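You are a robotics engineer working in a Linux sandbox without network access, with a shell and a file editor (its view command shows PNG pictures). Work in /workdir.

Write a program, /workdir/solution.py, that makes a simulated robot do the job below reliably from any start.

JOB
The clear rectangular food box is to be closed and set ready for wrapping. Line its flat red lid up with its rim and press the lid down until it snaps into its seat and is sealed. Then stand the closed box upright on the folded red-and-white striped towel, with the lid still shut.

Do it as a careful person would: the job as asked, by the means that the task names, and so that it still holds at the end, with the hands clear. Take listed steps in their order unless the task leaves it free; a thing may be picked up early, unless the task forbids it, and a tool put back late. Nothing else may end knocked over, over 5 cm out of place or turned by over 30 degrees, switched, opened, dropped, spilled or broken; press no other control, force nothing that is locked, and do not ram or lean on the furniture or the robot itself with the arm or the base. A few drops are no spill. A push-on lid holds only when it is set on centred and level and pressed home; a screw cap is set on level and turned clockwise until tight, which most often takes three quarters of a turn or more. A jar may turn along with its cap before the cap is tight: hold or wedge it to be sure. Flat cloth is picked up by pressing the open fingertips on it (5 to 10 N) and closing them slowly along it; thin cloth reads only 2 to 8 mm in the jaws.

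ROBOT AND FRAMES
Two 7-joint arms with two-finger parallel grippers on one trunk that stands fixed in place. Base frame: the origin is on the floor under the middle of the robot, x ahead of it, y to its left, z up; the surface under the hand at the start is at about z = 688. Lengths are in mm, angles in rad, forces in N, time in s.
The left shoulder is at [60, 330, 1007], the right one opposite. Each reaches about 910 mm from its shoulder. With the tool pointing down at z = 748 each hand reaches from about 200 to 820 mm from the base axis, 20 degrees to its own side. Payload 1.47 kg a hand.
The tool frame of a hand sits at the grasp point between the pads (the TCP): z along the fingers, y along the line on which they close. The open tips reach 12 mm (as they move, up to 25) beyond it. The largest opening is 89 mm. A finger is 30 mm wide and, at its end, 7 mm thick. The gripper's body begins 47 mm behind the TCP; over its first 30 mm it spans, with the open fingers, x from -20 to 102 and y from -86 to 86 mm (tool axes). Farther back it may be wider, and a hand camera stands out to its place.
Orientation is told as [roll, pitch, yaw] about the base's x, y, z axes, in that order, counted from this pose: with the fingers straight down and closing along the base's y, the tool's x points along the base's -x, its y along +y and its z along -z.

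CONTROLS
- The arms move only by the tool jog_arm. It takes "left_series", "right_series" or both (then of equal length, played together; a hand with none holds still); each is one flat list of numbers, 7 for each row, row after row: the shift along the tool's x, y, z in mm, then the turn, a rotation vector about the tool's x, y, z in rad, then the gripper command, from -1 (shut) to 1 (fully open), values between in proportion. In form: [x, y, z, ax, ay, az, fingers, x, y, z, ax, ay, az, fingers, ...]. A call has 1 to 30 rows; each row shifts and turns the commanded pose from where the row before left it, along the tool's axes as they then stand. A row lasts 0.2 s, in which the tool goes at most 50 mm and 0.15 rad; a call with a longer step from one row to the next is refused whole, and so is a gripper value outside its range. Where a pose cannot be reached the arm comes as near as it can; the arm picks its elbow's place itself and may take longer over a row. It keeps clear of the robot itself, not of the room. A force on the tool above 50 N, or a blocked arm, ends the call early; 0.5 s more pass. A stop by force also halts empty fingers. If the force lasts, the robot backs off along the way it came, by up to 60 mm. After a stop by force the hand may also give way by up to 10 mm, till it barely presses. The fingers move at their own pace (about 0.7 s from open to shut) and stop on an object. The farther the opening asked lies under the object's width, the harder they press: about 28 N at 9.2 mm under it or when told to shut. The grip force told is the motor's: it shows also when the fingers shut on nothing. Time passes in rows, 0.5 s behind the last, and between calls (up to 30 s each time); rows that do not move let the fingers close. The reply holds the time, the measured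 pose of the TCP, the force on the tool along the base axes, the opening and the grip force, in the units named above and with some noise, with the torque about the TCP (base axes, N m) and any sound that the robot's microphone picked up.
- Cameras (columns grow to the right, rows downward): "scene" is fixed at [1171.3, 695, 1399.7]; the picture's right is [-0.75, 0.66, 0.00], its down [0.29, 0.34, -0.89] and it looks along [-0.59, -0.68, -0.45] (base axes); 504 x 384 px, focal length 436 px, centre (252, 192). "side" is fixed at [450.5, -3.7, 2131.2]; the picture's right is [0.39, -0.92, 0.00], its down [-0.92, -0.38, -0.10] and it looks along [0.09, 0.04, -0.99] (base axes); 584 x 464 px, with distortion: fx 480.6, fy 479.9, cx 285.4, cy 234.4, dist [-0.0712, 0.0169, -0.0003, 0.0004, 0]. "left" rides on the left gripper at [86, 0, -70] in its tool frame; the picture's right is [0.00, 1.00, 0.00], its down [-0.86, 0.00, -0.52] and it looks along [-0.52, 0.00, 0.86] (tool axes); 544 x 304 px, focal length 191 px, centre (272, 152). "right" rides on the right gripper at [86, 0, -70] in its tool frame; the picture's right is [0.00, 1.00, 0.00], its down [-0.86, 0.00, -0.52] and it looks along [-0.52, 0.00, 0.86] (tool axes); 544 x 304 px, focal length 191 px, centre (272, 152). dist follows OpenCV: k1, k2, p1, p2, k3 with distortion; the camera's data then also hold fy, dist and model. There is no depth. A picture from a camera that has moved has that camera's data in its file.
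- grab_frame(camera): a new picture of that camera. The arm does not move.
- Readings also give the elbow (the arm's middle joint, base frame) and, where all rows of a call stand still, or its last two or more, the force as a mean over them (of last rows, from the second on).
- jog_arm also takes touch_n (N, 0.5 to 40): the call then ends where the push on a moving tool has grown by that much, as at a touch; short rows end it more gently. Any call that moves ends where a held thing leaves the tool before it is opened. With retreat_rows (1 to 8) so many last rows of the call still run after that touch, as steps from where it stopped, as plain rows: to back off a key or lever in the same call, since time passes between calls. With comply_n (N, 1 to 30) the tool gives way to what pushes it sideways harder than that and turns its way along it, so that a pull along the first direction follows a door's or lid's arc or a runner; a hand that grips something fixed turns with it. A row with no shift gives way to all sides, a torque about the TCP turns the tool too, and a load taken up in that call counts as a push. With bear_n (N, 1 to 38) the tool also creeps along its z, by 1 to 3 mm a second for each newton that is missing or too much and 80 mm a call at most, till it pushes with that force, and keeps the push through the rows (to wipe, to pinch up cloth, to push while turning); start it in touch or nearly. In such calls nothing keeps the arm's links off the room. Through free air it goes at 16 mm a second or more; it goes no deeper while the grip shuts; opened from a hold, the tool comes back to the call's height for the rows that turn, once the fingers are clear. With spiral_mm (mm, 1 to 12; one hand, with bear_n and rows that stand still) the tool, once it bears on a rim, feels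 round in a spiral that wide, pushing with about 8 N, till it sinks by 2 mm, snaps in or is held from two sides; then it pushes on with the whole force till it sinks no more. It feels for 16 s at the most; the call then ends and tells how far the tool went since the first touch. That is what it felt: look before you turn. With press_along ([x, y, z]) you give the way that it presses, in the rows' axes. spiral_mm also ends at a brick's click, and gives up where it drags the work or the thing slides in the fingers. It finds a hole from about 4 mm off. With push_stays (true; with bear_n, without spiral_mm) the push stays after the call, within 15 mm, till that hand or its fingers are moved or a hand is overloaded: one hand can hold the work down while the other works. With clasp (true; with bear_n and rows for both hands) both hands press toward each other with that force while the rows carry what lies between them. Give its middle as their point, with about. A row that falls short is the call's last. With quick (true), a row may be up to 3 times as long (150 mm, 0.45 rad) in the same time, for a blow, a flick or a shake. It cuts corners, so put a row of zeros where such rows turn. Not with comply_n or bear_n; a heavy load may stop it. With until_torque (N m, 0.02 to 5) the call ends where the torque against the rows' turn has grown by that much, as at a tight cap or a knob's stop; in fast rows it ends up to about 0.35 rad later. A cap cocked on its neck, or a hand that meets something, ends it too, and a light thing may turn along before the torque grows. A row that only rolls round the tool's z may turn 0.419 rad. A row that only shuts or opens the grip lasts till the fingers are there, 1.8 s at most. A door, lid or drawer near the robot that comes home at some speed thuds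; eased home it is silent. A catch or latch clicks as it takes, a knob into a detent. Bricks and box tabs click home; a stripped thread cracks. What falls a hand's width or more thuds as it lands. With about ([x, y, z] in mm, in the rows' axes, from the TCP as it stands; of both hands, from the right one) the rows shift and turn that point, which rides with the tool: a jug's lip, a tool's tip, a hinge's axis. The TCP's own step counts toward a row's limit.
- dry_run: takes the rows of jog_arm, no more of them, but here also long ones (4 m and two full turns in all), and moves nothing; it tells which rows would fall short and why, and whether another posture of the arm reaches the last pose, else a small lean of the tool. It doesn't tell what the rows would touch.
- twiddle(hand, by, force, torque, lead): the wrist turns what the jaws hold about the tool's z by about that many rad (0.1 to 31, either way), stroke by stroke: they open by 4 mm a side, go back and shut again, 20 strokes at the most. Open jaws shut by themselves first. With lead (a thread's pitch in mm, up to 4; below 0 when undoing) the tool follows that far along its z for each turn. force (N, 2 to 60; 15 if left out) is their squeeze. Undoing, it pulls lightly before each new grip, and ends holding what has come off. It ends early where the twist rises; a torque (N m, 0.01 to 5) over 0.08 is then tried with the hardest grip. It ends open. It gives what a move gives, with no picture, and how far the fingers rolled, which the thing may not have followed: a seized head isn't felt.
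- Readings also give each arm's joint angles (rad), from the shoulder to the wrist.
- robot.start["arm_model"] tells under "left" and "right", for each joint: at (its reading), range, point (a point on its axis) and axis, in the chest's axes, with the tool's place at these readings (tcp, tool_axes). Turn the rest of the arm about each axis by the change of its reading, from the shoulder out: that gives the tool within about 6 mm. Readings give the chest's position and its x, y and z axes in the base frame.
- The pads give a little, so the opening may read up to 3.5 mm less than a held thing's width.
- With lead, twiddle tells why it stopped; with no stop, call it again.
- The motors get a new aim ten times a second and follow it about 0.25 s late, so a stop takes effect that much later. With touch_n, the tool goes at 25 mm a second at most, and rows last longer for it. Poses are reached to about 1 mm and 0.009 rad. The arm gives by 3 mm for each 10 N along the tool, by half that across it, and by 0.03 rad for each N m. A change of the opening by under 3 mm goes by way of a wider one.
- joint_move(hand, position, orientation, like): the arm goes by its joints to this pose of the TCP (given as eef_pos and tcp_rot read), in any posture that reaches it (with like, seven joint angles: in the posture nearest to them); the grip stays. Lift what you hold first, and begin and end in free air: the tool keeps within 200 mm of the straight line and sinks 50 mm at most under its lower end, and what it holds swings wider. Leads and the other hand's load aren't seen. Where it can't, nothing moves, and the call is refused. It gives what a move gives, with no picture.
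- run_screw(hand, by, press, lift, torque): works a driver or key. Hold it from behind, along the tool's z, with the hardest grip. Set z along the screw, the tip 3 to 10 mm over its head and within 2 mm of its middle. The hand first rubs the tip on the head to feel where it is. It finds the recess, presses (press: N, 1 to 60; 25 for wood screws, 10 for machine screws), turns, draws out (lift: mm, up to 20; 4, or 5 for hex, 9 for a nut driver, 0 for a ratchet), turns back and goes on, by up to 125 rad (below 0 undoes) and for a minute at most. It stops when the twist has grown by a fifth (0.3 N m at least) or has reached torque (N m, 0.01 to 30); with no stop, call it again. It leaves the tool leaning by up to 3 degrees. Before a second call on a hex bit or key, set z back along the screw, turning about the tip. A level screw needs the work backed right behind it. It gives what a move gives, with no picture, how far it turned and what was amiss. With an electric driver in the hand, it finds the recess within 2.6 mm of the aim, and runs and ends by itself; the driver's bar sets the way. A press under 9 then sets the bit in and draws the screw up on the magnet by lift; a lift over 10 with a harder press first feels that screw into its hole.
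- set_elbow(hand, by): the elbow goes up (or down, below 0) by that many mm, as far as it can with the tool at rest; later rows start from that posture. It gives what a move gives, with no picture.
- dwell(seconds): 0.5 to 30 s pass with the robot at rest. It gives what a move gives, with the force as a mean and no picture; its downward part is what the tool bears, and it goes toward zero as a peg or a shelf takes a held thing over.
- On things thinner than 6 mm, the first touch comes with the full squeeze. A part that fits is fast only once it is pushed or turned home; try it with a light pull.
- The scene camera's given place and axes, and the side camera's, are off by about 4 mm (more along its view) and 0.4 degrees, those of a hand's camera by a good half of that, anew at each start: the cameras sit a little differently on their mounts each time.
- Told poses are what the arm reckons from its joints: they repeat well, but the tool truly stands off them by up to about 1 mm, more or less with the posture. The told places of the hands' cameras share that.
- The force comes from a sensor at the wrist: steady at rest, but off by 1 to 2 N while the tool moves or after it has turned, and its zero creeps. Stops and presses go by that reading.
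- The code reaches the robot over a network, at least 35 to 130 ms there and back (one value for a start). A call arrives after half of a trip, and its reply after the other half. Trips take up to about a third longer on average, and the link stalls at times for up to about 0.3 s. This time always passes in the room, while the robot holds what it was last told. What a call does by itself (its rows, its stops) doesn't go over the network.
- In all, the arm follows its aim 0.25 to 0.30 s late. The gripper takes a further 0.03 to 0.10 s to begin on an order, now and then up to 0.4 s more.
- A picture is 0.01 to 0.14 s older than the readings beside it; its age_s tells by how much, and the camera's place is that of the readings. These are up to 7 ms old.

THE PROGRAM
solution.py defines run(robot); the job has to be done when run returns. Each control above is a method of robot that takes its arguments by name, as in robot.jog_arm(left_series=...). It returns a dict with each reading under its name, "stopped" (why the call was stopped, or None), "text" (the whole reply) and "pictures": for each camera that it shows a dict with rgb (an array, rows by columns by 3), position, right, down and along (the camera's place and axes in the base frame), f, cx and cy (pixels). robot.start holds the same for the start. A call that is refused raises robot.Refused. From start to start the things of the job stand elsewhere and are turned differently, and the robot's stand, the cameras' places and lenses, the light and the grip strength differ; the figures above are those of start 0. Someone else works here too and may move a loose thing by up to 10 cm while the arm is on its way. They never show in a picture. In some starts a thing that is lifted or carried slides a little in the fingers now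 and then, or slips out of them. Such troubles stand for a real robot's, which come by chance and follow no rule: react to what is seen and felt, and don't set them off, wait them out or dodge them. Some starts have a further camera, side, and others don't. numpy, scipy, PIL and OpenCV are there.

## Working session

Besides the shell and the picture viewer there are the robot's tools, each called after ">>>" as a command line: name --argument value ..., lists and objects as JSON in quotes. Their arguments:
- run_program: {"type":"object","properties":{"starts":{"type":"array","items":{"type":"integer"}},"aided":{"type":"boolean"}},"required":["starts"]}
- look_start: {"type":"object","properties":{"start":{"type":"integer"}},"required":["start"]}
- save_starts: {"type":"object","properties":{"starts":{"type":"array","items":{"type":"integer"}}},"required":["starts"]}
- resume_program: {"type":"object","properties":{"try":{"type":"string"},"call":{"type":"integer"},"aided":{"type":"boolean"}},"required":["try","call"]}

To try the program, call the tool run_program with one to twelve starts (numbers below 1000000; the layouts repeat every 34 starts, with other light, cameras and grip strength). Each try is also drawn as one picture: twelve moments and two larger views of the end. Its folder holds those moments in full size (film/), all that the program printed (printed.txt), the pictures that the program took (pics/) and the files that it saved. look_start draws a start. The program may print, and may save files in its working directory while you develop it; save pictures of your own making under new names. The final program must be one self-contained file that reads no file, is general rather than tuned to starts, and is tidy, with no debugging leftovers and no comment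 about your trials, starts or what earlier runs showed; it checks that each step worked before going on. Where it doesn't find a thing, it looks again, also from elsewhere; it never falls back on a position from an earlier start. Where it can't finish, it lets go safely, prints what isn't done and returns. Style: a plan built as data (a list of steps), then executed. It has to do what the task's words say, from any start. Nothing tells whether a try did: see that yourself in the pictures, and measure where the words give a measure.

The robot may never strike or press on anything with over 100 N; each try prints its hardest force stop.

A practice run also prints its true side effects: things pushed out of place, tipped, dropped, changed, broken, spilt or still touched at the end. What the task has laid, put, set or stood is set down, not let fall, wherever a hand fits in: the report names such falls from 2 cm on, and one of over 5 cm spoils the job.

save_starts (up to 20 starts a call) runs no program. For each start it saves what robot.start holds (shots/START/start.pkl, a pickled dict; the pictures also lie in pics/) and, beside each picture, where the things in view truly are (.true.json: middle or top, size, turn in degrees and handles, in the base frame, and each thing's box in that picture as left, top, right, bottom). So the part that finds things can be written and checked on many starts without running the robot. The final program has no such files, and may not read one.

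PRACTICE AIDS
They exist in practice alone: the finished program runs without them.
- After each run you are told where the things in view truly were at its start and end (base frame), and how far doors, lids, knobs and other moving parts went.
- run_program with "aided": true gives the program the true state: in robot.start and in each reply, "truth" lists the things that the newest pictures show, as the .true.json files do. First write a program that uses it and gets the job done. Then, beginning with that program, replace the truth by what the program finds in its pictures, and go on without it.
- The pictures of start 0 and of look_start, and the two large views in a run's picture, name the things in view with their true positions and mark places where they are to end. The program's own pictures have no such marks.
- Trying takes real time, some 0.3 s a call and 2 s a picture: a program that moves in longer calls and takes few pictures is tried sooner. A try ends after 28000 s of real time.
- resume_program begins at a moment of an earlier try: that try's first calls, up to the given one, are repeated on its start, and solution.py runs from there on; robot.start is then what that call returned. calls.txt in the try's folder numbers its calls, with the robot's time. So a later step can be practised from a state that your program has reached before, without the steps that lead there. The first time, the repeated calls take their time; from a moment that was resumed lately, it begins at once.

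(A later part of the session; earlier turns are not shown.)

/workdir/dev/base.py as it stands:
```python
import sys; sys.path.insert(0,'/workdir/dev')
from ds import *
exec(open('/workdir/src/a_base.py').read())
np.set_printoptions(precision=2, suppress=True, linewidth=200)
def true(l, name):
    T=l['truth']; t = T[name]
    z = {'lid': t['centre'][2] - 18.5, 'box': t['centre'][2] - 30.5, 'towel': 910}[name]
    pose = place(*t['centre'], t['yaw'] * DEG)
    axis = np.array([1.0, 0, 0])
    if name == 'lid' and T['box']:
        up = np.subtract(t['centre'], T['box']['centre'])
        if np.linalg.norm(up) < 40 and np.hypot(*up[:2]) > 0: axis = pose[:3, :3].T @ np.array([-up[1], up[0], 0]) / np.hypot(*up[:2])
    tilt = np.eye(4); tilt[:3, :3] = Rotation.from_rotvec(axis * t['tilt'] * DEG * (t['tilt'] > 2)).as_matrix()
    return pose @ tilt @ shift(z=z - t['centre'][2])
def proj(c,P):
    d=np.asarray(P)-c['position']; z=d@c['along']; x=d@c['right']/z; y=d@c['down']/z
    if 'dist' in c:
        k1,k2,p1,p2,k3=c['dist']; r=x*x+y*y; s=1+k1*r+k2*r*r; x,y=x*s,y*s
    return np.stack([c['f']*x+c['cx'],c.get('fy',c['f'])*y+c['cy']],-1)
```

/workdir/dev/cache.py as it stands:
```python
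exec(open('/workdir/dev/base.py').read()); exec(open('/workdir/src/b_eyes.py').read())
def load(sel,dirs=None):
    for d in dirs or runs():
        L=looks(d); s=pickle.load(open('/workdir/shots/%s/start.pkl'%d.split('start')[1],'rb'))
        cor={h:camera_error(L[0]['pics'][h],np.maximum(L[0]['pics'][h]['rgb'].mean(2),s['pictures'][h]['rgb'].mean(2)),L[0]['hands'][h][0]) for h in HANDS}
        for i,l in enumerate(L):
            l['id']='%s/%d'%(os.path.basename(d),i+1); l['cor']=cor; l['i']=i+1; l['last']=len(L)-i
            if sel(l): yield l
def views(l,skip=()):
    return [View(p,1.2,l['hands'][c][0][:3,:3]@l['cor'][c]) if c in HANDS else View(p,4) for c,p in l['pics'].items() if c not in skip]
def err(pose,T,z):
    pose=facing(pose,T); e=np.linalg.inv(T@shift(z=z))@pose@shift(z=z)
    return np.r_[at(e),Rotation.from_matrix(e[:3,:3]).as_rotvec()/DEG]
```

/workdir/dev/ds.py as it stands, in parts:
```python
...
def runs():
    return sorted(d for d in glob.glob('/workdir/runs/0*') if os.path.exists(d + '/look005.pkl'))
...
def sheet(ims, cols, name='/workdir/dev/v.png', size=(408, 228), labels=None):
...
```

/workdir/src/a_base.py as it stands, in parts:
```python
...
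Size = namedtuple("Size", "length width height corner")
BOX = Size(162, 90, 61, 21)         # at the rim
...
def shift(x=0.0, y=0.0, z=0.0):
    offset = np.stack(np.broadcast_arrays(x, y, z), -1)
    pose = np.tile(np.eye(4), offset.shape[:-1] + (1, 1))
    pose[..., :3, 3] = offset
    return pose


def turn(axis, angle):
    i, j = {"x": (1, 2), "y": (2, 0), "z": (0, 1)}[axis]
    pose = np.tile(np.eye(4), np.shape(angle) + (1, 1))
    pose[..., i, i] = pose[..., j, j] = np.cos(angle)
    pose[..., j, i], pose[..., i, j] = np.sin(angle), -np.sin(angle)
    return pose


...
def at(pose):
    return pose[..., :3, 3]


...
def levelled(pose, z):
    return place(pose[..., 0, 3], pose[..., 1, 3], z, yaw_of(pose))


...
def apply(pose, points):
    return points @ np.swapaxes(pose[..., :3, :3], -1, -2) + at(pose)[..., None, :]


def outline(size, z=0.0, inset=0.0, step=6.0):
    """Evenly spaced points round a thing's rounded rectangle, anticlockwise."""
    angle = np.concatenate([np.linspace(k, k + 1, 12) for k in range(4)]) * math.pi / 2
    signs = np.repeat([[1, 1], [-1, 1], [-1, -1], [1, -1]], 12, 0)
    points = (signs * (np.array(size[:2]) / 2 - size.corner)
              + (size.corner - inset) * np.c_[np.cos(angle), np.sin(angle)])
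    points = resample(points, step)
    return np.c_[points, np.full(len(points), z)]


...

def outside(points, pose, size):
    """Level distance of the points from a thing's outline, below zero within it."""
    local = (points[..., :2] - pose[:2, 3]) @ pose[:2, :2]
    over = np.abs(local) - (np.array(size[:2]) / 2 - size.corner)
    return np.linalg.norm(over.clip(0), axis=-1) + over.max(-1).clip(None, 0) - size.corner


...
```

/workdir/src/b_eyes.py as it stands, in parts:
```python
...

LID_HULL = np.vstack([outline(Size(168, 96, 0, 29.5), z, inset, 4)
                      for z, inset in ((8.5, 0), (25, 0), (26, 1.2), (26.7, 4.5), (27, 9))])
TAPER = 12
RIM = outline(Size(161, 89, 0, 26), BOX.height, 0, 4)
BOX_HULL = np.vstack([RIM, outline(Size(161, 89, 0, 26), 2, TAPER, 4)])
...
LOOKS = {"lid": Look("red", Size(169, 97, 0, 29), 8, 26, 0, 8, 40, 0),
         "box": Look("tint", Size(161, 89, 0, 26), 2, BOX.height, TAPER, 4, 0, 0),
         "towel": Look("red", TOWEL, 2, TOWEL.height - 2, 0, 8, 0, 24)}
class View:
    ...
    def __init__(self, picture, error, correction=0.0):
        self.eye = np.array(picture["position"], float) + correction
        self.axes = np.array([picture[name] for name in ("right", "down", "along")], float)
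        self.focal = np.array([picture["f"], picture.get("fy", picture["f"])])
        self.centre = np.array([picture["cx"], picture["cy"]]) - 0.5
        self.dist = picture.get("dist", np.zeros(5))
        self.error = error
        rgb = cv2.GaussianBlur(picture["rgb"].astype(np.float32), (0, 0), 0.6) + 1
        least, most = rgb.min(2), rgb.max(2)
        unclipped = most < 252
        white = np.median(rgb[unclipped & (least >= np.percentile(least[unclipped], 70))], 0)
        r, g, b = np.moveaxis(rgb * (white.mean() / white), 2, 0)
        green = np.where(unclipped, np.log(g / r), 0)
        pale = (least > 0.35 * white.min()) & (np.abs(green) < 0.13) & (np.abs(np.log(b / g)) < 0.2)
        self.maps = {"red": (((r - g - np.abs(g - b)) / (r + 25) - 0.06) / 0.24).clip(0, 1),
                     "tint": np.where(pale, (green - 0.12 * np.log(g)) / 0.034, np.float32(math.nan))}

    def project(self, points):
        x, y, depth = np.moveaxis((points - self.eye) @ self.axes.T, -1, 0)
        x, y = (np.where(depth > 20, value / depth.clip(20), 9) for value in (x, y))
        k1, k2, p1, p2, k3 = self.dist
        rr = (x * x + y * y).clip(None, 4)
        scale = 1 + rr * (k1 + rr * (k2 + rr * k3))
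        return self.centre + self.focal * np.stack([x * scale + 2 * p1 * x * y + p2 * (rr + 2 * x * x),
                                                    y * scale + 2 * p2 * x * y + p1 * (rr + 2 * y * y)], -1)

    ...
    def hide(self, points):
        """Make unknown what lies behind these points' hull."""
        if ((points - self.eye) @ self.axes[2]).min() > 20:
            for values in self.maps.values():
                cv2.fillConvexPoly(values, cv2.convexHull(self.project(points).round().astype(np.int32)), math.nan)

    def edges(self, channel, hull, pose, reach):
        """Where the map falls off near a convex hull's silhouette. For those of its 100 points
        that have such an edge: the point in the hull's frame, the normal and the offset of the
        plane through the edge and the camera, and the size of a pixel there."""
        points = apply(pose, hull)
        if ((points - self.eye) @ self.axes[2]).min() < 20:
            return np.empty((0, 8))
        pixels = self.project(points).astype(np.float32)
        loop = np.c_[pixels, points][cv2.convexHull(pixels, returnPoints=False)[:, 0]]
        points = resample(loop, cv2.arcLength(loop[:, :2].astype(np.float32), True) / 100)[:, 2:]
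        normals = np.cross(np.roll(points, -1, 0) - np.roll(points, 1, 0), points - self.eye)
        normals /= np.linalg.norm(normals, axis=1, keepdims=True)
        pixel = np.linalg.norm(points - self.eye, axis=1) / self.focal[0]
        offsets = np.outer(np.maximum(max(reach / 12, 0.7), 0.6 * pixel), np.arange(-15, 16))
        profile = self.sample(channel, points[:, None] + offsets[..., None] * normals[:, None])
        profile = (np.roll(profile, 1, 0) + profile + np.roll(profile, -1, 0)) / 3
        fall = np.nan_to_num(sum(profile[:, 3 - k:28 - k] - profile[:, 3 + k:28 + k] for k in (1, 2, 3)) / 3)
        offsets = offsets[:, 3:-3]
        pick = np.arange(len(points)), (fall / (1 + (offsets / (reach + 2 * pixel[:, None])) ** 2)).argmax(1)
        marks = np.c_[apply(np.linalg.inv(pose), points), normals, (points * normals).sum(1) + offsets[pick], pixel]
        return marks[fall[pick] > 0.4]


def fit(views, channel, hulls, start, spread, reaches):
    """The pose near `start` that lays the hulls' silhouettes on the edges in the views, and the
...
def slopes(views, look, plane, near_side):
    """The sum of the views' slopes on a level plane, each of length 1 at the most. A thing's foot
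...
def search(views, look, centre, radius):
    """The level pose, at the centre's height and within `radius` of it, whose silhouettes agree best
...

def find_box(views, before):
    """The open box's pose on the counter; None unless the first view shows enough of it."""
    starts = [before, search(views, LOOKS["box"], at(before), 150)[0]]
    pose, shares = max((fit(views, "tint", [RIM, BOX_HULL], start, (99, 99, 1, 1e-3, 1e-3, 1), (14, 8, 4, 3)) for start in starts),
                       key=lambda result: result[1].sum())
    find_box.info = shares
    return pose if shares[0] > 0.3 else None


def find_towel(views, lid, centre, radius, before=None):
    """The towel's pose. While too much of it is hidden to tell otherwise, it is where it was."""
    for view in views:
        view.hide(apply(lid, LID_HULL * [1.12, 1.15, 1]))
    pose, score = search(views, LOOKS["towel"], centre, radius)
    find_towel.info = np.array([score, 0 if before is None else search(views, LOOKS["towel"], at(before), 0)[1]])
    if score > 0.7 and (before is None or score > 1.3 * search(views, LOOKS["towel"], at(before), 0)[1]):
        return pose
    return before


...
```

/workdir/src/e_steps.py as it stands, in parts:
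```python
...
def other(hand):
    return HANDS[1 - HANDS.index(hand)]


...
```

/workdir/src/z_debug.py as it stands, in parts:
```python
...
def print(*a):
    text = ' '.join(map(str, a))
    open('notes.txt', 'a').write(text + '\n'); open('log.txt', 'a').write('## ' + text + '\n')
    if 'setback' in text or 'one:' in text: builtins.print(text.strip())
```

View /workdir/dev/v.png

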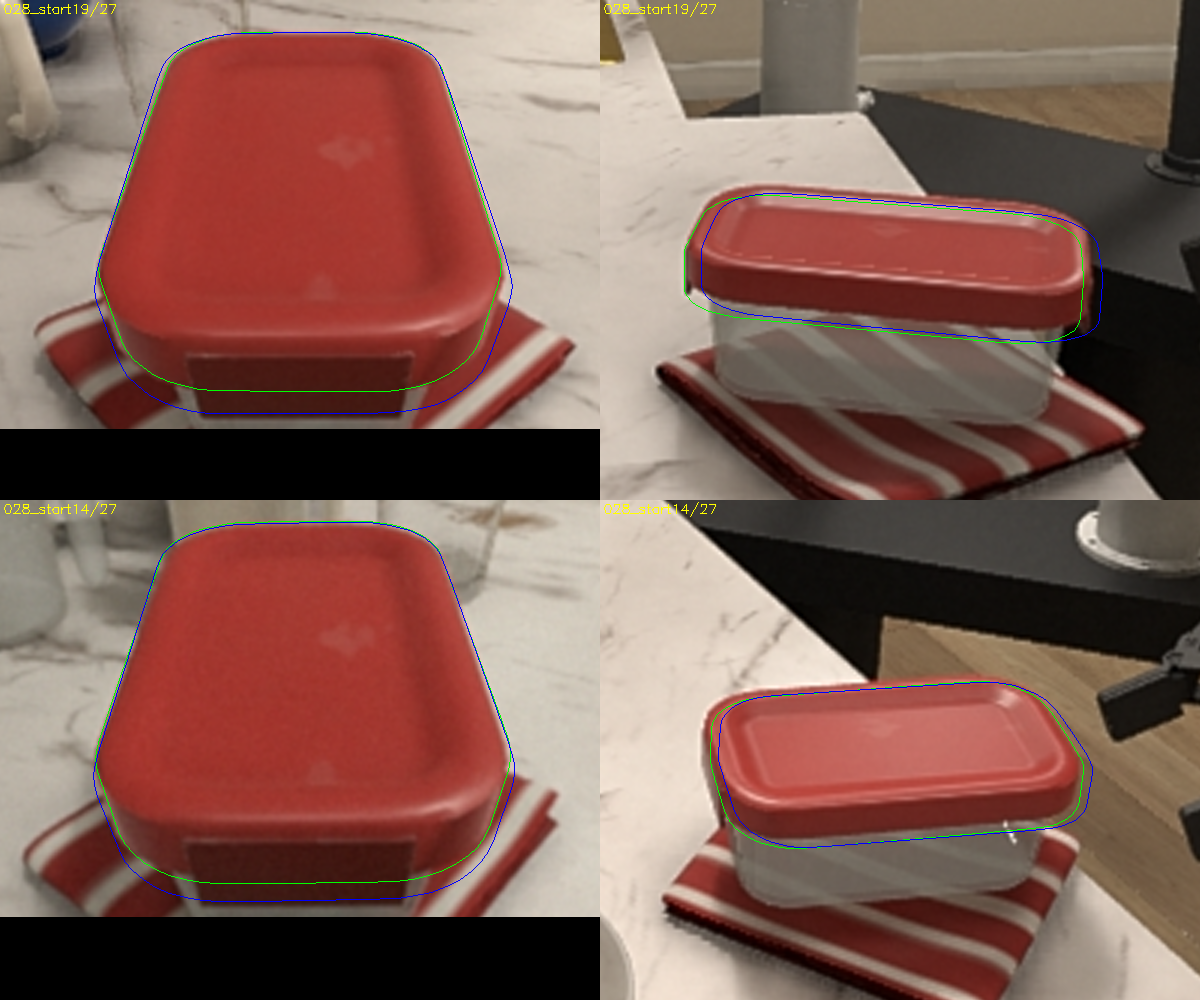

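```bash
cd /workdir && cat > dev/t8.py <<'E'
exec(open('/workdir/dev/cache.py').read())
D=[]
for n,l in enumerate(load(lambda l:l['what']=='lid' and l['truth']['lid']['tilt']<1 and (l['holding']!='body' or l['i']%8==1),runs()[4:])):
    V=views(l,('scene','side')); T=true(l,'lid')
    for v in V: del v.maps['tint']
    dist=min(np.linalg.norm(v.eye-at(T)) for v in V)
    if dist<300: D.append((V,T,(l['holding'],len(V),'counter' if T[2,3]<920 else 'box' if T[2,3]<960 else 'up')))
print(len(D))
def hull(L,W,C,z0,z1,zt,it,tx,ty,tz):
    s=Size(L,W,0,C)
    return np.vstack([outline(s,z0,0,4)]+[outline(s,z1+(zt-z1)*math.sin(a),it*(1-math.cos(a)),4) for a in (0,0.7,1.4)]+[[[x,y,tz] for x in(-tx,tx) for y in(-ty,ty)]])
def ev(x,show=False):
    H=hull(*x); G={}; Q=[]
    for V,T,k in D:
        pose,q=fit(V,'red',[H],T,(99,99,40,.1,.1,1),(12,6,3)); G.setdefault(k,[]).append(err(pose,T,18.5)); Q.append(q.mean())
    E=np.vstack(list(G.values()))
    if show:
        for k,e in G.items(): print(k,len(e),'med',np.median(e,0),'sd',np.std(e,0))
    return np.mean(np.minimum(E**2,25)*[1,1,1,2,2,2])-3*np.mean(Q),np.mean(Q)
x=np.array([168,96,29.5,8.5,25,27,9,85,24,0.]); c=ev(x,True); print(c)
for sc in (1,0.5):
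    for j in range(len(x)):
        for sg in (1,-1):
            imp=False
            while True:
                y=x.copy(); y[j]+=sg*sc*(2 if j in(2,6,8) else 1); c2=ev(y)
                if c2[0]<c[0]: x,c=y,c2; imp=True
                else: break
            if imp: break
    print(x,c,flush=True)
ev(x,True)
E
python dev/t8.py
```

```text
245
(None, 2, 'counter') 72 med [-0.1   0.23  0.5  -1.23 -0.08 -0.02] sd [0.44 0.71 0.77 0.48 0.25 0.21]
('lid', 2, 'counter') 15 med [-0.01  0.48  0.01 -0.75  0.13  0.12] sd [0.53 0.74 0.88 0.34 0.22 0.3 ]
(None, 2, 'box') 20 med [-0.01 -0.17 -0.35 -0.14  0.13 -0.02] sd [0.43 0.72 0.71 0.2  0.31 0.34]
(None, 1, 'box') 103 med [-0.07  0.05  0.46 -0.14  0.21 -0.02] sd [0.91 0.59 1.35 0.34 0.61 0.35]
(None, 1, 'up') 18 med [ 0.65  0.03 -0.33  0.07  0.26 -0.2 ] sd [0.93 0.48 1.06 0.27 0.38 0.33]
('body', 1, 'up') 11 med [ 0.44  0.06 -0.35  0.03 -0.14 -0.21] sd [0.94 0.54 0.58 0.23 0.27 0.25]
(None, 1, 'counter') 1 med [-0.49  1.09  0.58 -0.36 -0.81  1.52] sd [0. 0. 0. 0. 0. 0.]
('lid', 2, 'up') 5 med [-0.35 -0.27  0.39 -0.54  0.04 -0.03] sd [0.49 0.89 1.07 0.41 0.19 0.45]
(np.float64(-2.0123935870529888), np.float64(0.9136326530612244))
[168.   97.   29.5   8.5  25.   27.    9.   84.   18.    0. ] (np.float64(-2.237084163379985), np.float64(0.9274489795918368))
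[168.   97.   29.5   8.   24.5  27.5   9.   84.   18.    0. ] (np.float64(-2.2737731861527686), np.float64(0.9273265306122449))
(None, 2, 'counter') 72 med [ 0.06 -0.3   0.39 -0.6  -0.1  -0.03] sd [0.44 0.7  0.78 0.39 0.25 0.23]
('lid', 2, 'counter') 15 med [-0.21 -0.01 -0.14 -0.27  0.11  0.03] sd [0.58 0.73 0.85 0.37 0.22 0.33]
(None, 2, 'box') 20 med [-0.11 -0.69 -0.46  0.45  0.12  0.  ] sd [0.45 0.71 0.7  0.18 0.26 0.34]
(None, 1, 'box') 103 med [-0.05 -0.13  0.21  0.15  0.08  0.02] sd [0.92 0.58 1.03 0.43 0.35 0.36]
(None, 1, 'up') 18 med [ 0.4  -0.02 -0.72  0.31 -0.06 -0.21] sd [0.84 0.59 1.02 0.39 0.23 0.35]
('body', 1, 'up') 11 med [ 0.57  0.09 -0.59  0.18 -0.19 -0.2 ] sd [1.19 0.53 0.57 0.25 0.23 0.23]
(None, 1, 'counter') 1 med [-0.56  0.71  0.89  0.45 -0.88  1.46] sd [0. 0. 0. 0. 0. 0.]
('lid', 2, 'up') 5 med [-0.43 -0.9   0.15  0.11 -0.02  0.03] sd [0.67 0.94 1.07 0.43 0.19 0.39]
```

```bash
cd /workdir && python - <<'E'
s=open('src/b_eyes.py').read()
old=s[s.index("LID_HULL = "):s.index("TAPER = 12")]
new='''LID_HULL = np.vstack([outline(Size(168, 96.5, 0, 29.5), z, inset, 4) for z, inset in ((8, 0), (24.5, 0), (26.5, 2), (27.5, 7.5))]
                     + [list(itertools.product((-84, 84), (-19, 19), [0]))])
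'''
s=s.replace(old,new)
open('src/b_eyes.py','w').write(s)
E
cat > dev/t9.py <<'E'
exec(open('/workdir/dev/cache.py').read())
import time
rng=np.random.default_rng(1); G={}
t=time.time()
for l in load(lambda l:l['what']=='box'):
    T=true(l,'box'); V=views(l,sys.argv[1:]); b=levelled(l['before'],910)
    b=shift(*rng.uniform(-70,70,2),0)@b@turn('z',rng.uniform(-.5,.5))
    pose=find_box(V,b); info=find_box.info
    dist=V[0].eye[2]-971
    key=(l['holding'],'far' if dist>170 else 'mid' if dist>120 else 'near')
    for v in V: v.hide(apply(T,BOX_HULL*[1.1,1.15,1]))
    find_box(V,b); other=find_box.info
    if pose is None: print(l['id'],key,'NONE',info); continue
    e=err(pose,T,30); G.setdefault(key,[]).append(np.r_[e[[0,1,2,5]],info[0],other[0]])
    if np.abs(e[:3]).max()>3 or np.abs(e[3:]).max()>2 or info[0]<0.5 or other[0]>0.3: print(l['id'],key,e,info,other)
for k,e in G.items(): print(k,len(e),'med',np.median(e,0),'sd',np.std(e,0))
print(time.time()-t)
E
python dev/t9.py side
```

```text
021_start3/3 (None, 'mid') NONE [0.02 0.67]
021_start3/13 ('lid', 'near') NONE [0.23 0.04 0.31]
022_start0/10 ('lid', 'near') NONE [0.24 0.26 0.76]
022_start3/5 (None, 'far') [-0.59  0.46  0.88 -0.   -0.   -0.01] [0.44 0.74] [0.   0.23]
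022_start3/10 ('lid', 'near') NONE [0.13 0.42 0.43]
023_start0/7 (None, 'near') [ 2.53  1.04  0.4   0.    0.   -0.01] [0.47 0.64] [0.   0.07]
023_start0/13 ('lid', 'near') NONE [0.21 0.19 0.75]
023_start3/5 (None, 'far') [ 0.15  0.86  0.81  0.   -0.   -0.06] [0.4  0.73] [0.01 0.1 ]
023_start3/10 ('lid', 'near') NONE [0.13 0.47 0.43]
024_start1/10 ('lid', 'near') NONE [0.27 0.3  0.75]
024_start10/10 ('lid', 'near') NONE [0.2  0.14 0.65]
024_start11/3 (None, 'mid') [-28.34 -16.81   0.55   0.     0.    -0.78] [0.45 0.62] [0.63 0.01]
024_start11/13 ('lid', 'near') NONE [0.21 0.22 0.3 ]
024_start13/10 ('lid', 'near') [-0.56 -2.18  0.17 -0.    0.    0.03] [0.3  0.56 0.29] [0.1  0.09 0.1 ]
024_start13/17 ('lid', 'near') NONE [0.14 0.13 0.42]
024_start2/4 (None, 'near') [-2.15  0.27  0.05  0.    0.    0.59] [0.46 0.66] [0.   0.14]
024_start2/10 ('lid', 'near') NONE [0.26 0.29 0.58]
024_start4/10 ('lid', 'near') NONE [0.17 0.2  0.33]
024_start4/12 (None, 'far') NONE [0.1  0.29]
024_start4/13 (None, 'mid') [-35.83  34.68   0.57  -0.     0.    89.36] [0.33 0.33] [0.33 0.  ]
024_start4/14 (None, 'near') NONE [0.21 0.31]
024_start4/17 (None, 'near') NONE [0.13 0.31]
024_start4/23 ('lid', 'near') NONE [0.14 0.3  0.33]
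024_start5/10 ('lid', 'near') NONE [0.23 0.27 0.79]
024_start5/22 ('lid', 'near') NONE [0.26 0.28 0.79]
024_start6/4 (None, 'near') [ 1.56  0.42  0.04 -0.   -0.    0.38] [0.42 0.6 ] [0.   0.17]
024_start6/10 ('lid', 'near') [ 0.25  1.27 -0.51 -0.   -0.   -2.41] [0.32 0.28 0.69] [0.04 0.06 0.28]
028_start11/9 ('lid', 'near') NONE [0.18 0.32 0.66]
028_start13/9 ('lid', 'near') NONE [0.15 0.16 0.75]
028_start14/9 ('lid', 'near') [-0.6  -1.12 -0.01  0.    0.   -0.49] [0.32 0.23 0.74] [0.   0.   0.03]
028_start15/3 (None, 'mid') [10.02 -1.97  0.42  0.   -0.   -0.18] [0.54 0.61] [0.   0.26]
028_start15/4 (None, 'near') [10.76 -1.85  0.15  0.    0.    0.17] [0.47 0.53] [0.   0.16]
028_start15/9 ('lid', 'near') NONE [0.12 0.15 0.73]
028_start16/3 (None, 'mid') [ 1.38  3.07 -0.08 -0.   -0.    0.27] [0.86 0.73] [0.  0.2]
028_start16/9 ('lid', 'near') NONE [0.23 0.22 0.77]
028_start17/9 ('lid', 'near') NONE [0.28 0.25 0.69]
028_start7/12 ('lid', 'near') NONE [0.29 0.26 0.75]
028_start9/4 (None, 'near') [ 1.88  0.34  0.4  -0.   -0.    0.39] [0.44 0.47] [0.   0.21]
028_start9/9 ('lid', 'near') NONE [0.28 0.2  0.77]
(None, 'far') 60 med [-0.1  -0.06  0.5   0.1   0.93  0.02] sd [0.58 0.74 0.23 0.37 0.13 0.04]
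(None, 'mid') 32 med [-0.15 -0.71  0.44  0.1   0.82  0.06] sd [ 8.17  6.93  0.16 15.55  0.16  0.12]
(None, 'near') 26 med [-0.13 -0.17  0.2   0.37  0.78  0.  ] sd [2.58 1.24 0.19 0.37 0.16 0.01]
('lid', 'mid') 4 med [-0.24 -0.85  0.34  0.33  0.63  0.  ] sd [0.78 0.75 0.11 0.11 0.06 0.01]
('lid', 'near') 3 med [-0.56 -1.12 -0.01 -0.49  0.32  0.04] sd [0.39 1.44 0.29 1.05 0.   0.04]
35.355066537857056
```

```bash
cd /workdir && cat > dev/s10.py <<'E'
exec(open('/workdir/dev/cache.py').read())
ims=[];lab=[]
def col(a):
    m=np.nanmedian(a); im=cv2.applyColorMap(np.uint8(np.clip((np.nan_to_num(a)-m+2)/4,0,1)*255),cv2.COLORMAP_JET)[...,::-1].copy(); im[~np.isfinite(a)]=0; return im
for l in load(lambda l:l['id'] in sys.argv[1:],sorted({'/workdir/runs/'+a.split('/')[0] for a in sys.argv[1:]})):
    T=true(l,'box'); V=views(l,('side',)); b=levelled(l['before'],910)
    pose=find_box(V,b); print(l['id'],at(b),at(T),None if pose is None else at(pose),find_box.info)
    v,p=V[0],list(l['pics'].values())[0]
    im=p['rgb'].copy()
    for P,c in ((T,(0,255,0)),(pose,(0,0,255))):
        if P is not None:
            for u in v.project(apply(P,RIM[::2])): cv2.circle(im,tuple(np.int32(u)),1,c,-1)
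    ims+=[im,col(v.maps['tint'])]; lab+=[l['id'],'']
sheet(ims,4,labels=lab,size=(490,274))
E
python dev/s10.py 021_start3/3 024_start11/3 024_start4/12 024_start4/13 024_start4/17 028_start15/3 028_start15/4 022_start3/5 028_start17/9 028_start13/9 023_start0/7 024_start6/4
```

```text
021_start3/3 [610. 409. 910.] [533.  358.  909.5] None [0.02 0.68]
022_start3/5 [447.68 349.25 910.  ] [447.  349.  909.5] [446.42 348.44 910.43] [0.47 0.74]
023_start0/7 [ 728. -154.  910.] [ 728.  -154.   909.5] [ 728.71 -151.35  909.92] [0.47 0.65]
024_start11/3 [607. 325. 910.] [549.  342.  909.5] [601.81 326.08 909.9 ] [0.91 0.32]
024_start4/12 [430. 288. 910.] [430.  288.  909.5] [429.67 287.73 909.87] [0.73 0.42]
024_start4/13 [430. 288. 910.] [430.  288.  909.5] [430.85 287.42 909.92] [0.6  0.57]
024_start4/17 [443. 286. 910.] [443.  286.  909.5] [444.42 284.98 909.74] [0.58 0.42]
024_start6/4 [ 812. -278.  910.] [ 812.  -278.   909.5] [ 812.76 -276.45  909.58] [0.42 0.6 ]
028_start13/9 [ 584. -178.  910.] [ 584.  -178.   909.5] None [0.2  0.15 0.76]
028_start15/3 [ 750. -175.  910.] [ 750.  -175.   909.5] [ 749.75 -172.29  910.13] [0.57 0.62]
028_start15/4 [ 750. -175.  910.] [ 750.  -175.   909.5] [ 736.52 -186.62  909.55] [0.49 0.52]
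028_start17/9 [ 636. -128.  910.] [ 636.  -128.   909.5] None [0.28 0.26 0.73]
```

View /workdir/dev/v.png

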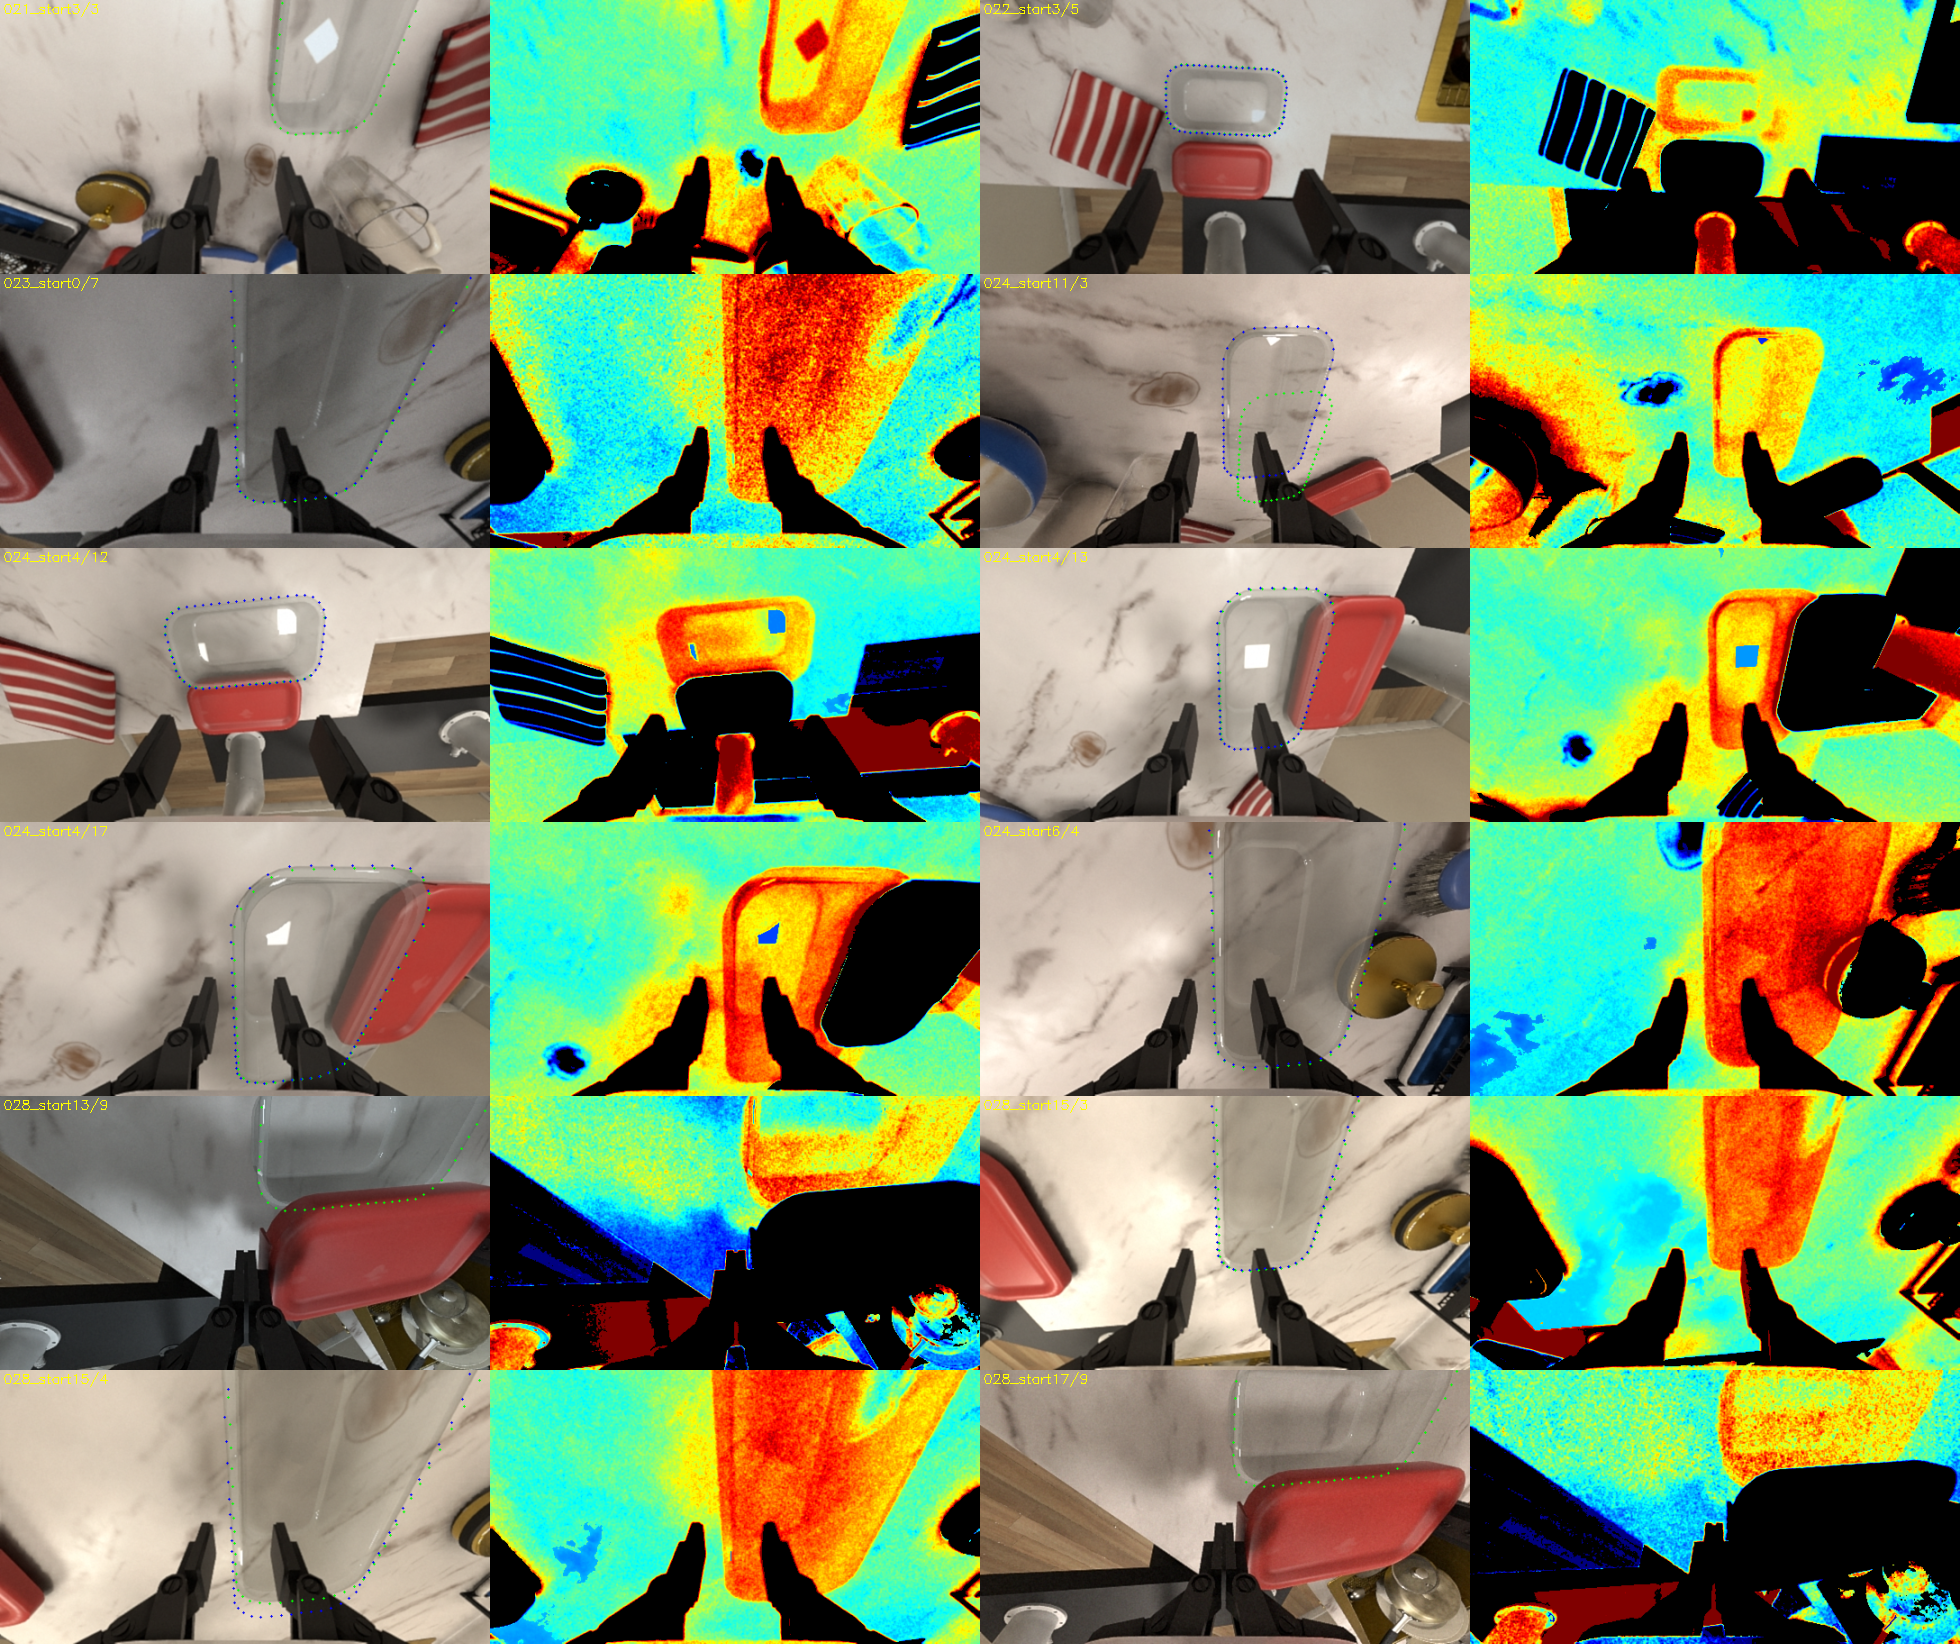

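```bash
cd /workdir && python - <<'E'
s=open('src/a_base.py').read()
old=s[s.index("    points = resample(points, step)"):s.index("def outside(")]
new='''    points = resample(points, round(2 * (size.length + size.width - size.corner) / step))
    return np.c_[points, np.full(len(points), z)]


def resample(loop, count):
    closed = np.vstack([loop, loop[:1]])
    run = np.r_[0, np.cumsum(np.linalg.norm(np.diff(closed, axis=0), axis=1))]
    marks = np.linspace(0, run[-1], count, endpoint=False)
    return np.stack([np.interp(marks, run, column) for column in closed.T], 1)


'''
s=s.replace(old,new); open('src/a_base.py','w').write(s)
s=open('src/b_eyes.py').read()
old=s[s.index("        points = apply(pose, hull)\n"):s.index("        normals = np.cross(np.roll")]
new='''        points = apply(pose, hull)
        points = points[self.depth(points) > NEAREST]
        if len(points) < len(hull) / 3:
            return np.empty((0, 8))
        points = resample(points[cv2.convexHull(np.float32(self.project(points)), returnPoints=False)[:, 0]], 100)
'''
s=s.replace(old,new)
s=s.replace('''        if ((points - self.eye) @ self.axes[2]).min() > 20:
''','''        if self.depth(points).min() > NEAREST:
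''')
s=s.replace('''    def project(self, points):
        x, y, depth = np.moveaxis((points - self.eye) @ self.axes.T, -1, 0)
        x, y = (np.where(depth > 20, value / depth.clip(20), 9) for value in (x, y))
''','''    def depth(self, points):
        return (points - self.eye) @ self.axes[2]

    def project(self, points):
        x, y, depth = np.moveaxis((points - self.eye) @ self.axes.T, -1, 0)
        x, y = (np.where(depth > NEAREST, value / depth.clip(NEAREST), 9) for value in (x, y))
''')
s=s.replace("TAPER = 12\n","TAPER = 12\nNEAREST = 20\n")
s=s.replace('''        self.maps = {"red"''','''        pale = cv2.erode(np.uint8(pale), np.ones((3, 3))) > 0
        self.maps = {"red"''')
old=s[s.index("def find_box"):s.index("def find_towel")]
new='''def find_box(views, before):
    """The open box's pose on the counter, from close views; None if too little of it shows."""
    (near, near_share), (far, far_share) = (
        fit(views, "tint", [RIM, BOX_HULL], start, (20, 20, 0.5, 1e-3, 1e-3, 0.3), (12, 6, 3, 3))
        for start in (before, search(views, LOOKS["box"], at(before), 150)[0]))
    pose, share = (far, far_share) if far_share.sum() > near_share.sum() + 0.08 else (near, near_share)
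    find_box.info = share
    return pose if share.sum() > 0.3 else None


'''
s=s.replace(old,new)
open('src/b_eyes.py','w').write(s)
E
sed -i 's/V=views(l,sys.argv\[1:\])/V=views(l,("scene","side"))/; s/b=shift(\*rng.uniform(-70,70,2),0)@b@turn(.z.,rng.uniform(-.5,.5))/b=shift(*rng.uniform(-1,1,2)*float(sys.argv[1]),0)@b@turn("z",rng.uniform(-1,1)*float(sys.argv[1])\/140)/; s/info\[0\]<0.5 or other\[0\]>0.3/info.sum()<0.45 or other.sum()>0.25/' dev/t9.py; python dev/t9.py 5;  python dev/t9.py 70
```

```text
021_start3/13 ('lid', 'near') [ 0.32  0.8   0.39 -0.   -0.   -1.76] [0.18 0.19] [0.23 0.  ]
023_start3/5 (None, 'far') [ 0.44  0.53  0.52  0.   -0.    0.52] [0.38] [0.]
024_start1/3 (None, 'mid') [-3.14 -0.93  0.48  0.   -0.   -0.37] [0.82] [0.28]
024_start10/10 ('lid', 'near') [-0.46  0.09  0.43  0.   -0.    0.92] [0.28 0.17] [0. 0.]
024_start11/3 (None, 'mid') [-52.93 -16.55   0.47   0.     0.    -0.76] [0.9] [0.6]
024_start13/17 ('lid', 'near') [ 0.35  1.15  0.42 -0.    0.    0.95] [0.24 0.18] [0. 0.]
024_start4/10 ('lid', 'near') [ 0.65  1.38  0.37 -0.    0.   -0.65] [0.16 0.29] [0.17 0.  ]
024_start4/13 (None, 'mid') [-0.32 -0.93  0.47  0.    0.    0.68] [0.56] [0.34]
024_start4/16 (None, 'mid') [-0.24 -1.49  0.49 -0.    0.   -0.6 ] [0.59] [0.33]
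028_start13/9 ('lid', 'near') [-0.19 -0.6   0.45  0.   -0.   -0.5 ] [0.23 0.18] [0. 0.]
(None, 'far') 61 med [-0.17  0.01  0.51  0.1   0.92  0.  ] sd [0.58 0.72 0.06 0.36 0.14 0.04]
(None, 'mid') 33 med [-0.26 -0.93  0.49  0.09  0.81  0.1 ] sd [9.12 3.03 0.05 0.41 0.12 0.13]
(None, 'near') 28 med [-0.83 -0.45  0.43  0.34  0.74  0.  ] sd [1.6  1.18 0.05 0.38 0.12 0.05]
('lid', 'near') 24 med [ 0.11  0.37  0.36 -0.64  0.27  0.09] sd [0.66 1.08 0.09 0.65 0.06 0.08]
('lid', 'mid') 4 med [-0.12 -0.65  0.47  0.33  0.61  0.  ] sd [0.63 0.58 0.03 0.15 0.05 0.01]
22.496250867843628
021_start3/13 ('lid', 'near') NONE [0.   0.07]
022_start0/10 ('lid', 'near') NONE [0.07 0.16]
022_start3/5 (None, 'far') [-0.1   0.18  0.57 -0.   -0.    0.52] [0.4] [0.]
022_start3/10 ('lid', 'near') [-0.54  2.23  0.37  0.   -0.   -0.59] [0.14 0.45] [0.28 0.  ]
023_start0/13 ('lid', 'near') NONE [0.01 0.15]
023_start3/5 (None, 'far') [ 0.4   0.57  0.54  0.   -0.    0.45] [0.38] [0.03]
024_start1/3 (None, 'mid') [-3.14 -0.91  0.47  0.    0.   -0.36] [0.82] [0.26]
024_start1/10 ('lid', 'near') NONE [0.12 0.15]
024_start10/10 ('lid', 'near') NONE [0.17 0.07]
024_start11/3 (None, 'mid') [-52.9  -16.59   0.48   0.     0.    -0.8 ] [0.9] [0.61]
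024_start11/13 ('lid', 'near') NONE [0.04 0.02]
024_start12/10 ('lid', 'mid') [-4.71 -9.65  0.46 -0.   -0.   -9.41] [0.22 0.11] [0. 0.]
024_start13/17 ('lid', 'near') NONE [0.09 0.02]
024_start2/10 ('lid', 'near') NONE [0.1  0.12]
024_start4/10 ('lid', 'near') NONE [0.11 0.06]
024_start4/12 (None, 'far') NONE [0.03]
024_start4/13 (None, 'mid') NONE [0.17]
024_start4/14 (None, 'near') NONE [0.16]
024_start4/16 (None, 'mid') NONE [0.15]
024_start4/17 (None, 'near') NONE [0.12]
024_start4/23 ('lid', 'near') NONE [0.   0.04]
024_start5/10 ('lid', 'near') NONE [0.11 0.09]
024_start5/22 ('lid', 'near') NONE [0.06 0.1 ]
024_start6/3 (None, 'mid') NONE [0.29]
024_start6/10 ('lid', 'near') NONE [0.05 0.12]
028_start11/9 ('lid', 'near') NONE [0.12 0.15]
028_start13/9 ('lid', 'near') NONE [0.15 0.1 ]
028_start14/9 ('lid', 'near') NONE [0.07 0.01]
028_start15/4 (None, 'near') [-3.02 -1.86  0.4  -0.    0.    0.29] [0.58] [0.]
028_start15/9 ('lid', 'near') [-2.07 -2.59  0.21 -0.    0.    2.98] [0.3 0.2] [0.04 0.09]
028_start16/9 ('lid', 'near') NONE [0.06 0.1 ]
028_start17/9 ('lid', 'near') NONE [0.15 0.1 ]
028_start7/12 ('lid', 'near') NONE [0.11 0.07]
028_start9/9 ('lid', 'near') NONE [0.12 0.14]
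(None, 'far') 60 med [-0.12 -0.01  0.52  0.05  0.92  0.  ] sd [0.57 0.73 0.06 0.33 0.14 0.04]
(None, 'mid') 30 med [-0.18 -0.93  0.5   0.09  0.83  0.  ] sd [9.54 3.17 0.05 0.39 0.11 0.12]
(None, 'near') 26 med [-0.8  -0.13  0.41  0.32  0.76  0.  ] sd [1.65 1.22 0.05 0.36 0.11 0.04]
('lid', 'near') 4 med [-0.53  0.04  0.35 -0.2   0.22  0.17] sd [0.83 2.38 0.08 1.45 0.07 0.1 ]
('lid', 'mid') 4 med [-0.22 -1.04  0.48  0.12  0.55  0.  ] sd [2.19 4.02 0.03 4.18 0.16 0.  ]
24.56628966331482
```

```bash
cd /workdir && cat > dev/s11.py <<'E'
exec(open('/workdir/dev/cache.py').read())
ims=[];lab=[]
for l in load(lambda l:l['id'] in sys.argv[1:],sorted({'/workdir/runs/'+a.split('/')[0] for a in sys.argv[1:]})):
    T=true(l,'box'); V=views(l,('side','scene')); K=LOOKS['box']
    p,s=search(V,K,at(T),200); p2,s2=search(V,K,at(T),8); print(l['id'],at(T),at(p),s,s2)
    ticks=np.arange(-70,71)*4
    for h,ns in ((2,True),(61,False)):
        plane=at(T)+np.stack(np.broadcast_arrays(ticks,ticks[:,None],h),-1)
        f=slopes(V,K,plane,ns); hsv=np.uint8(np.stack([np.arctan2(*f)%(2*math.pi)/math.pi*90,255+0*f[0],np.hypot(*f).clip(0,1)*255],-1))
        im=cv2.resize(cv2.cvtColor(hsv,cv2.COLOR_HSV2RGB),None,fx=3,fy=3,interpolation=cv2.INTER_NEAREST)
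        for P,c in ((T,(255,255,255)),(p,(128,128,128))):
            for u in (apply(P,outline(BOX,0,12*ns,12))-at(T))[:,:2]/4+70.5: cv2.circle(im,tuple(np.int32(u*3)),1,c,-1)
        ims.append(im); lab.append(l['id'])
sheet(ims,4,labels=lab,size=(423,423))
E
python dev/s11.py 024_start4/12 024_start4/13 024_start6/3 028_start17/9
```

```text
024_start4/12 [430.  288.  909.5] [362.  296.  909.5] 0.40139273 0.39893556
024_start4/13 [430.  288.  909.5] [354.  284.  909.5] 0.44887576 0.25068268
024_start6/3 [ 812.  -278.   909.5] [ 796.  -294.   909.5] 0.40180746 0.3895841
028_start17/9 [ 636.  -128.   909.5] [ 604.  -136.   909.5] 0.6145934 0.48864436
```

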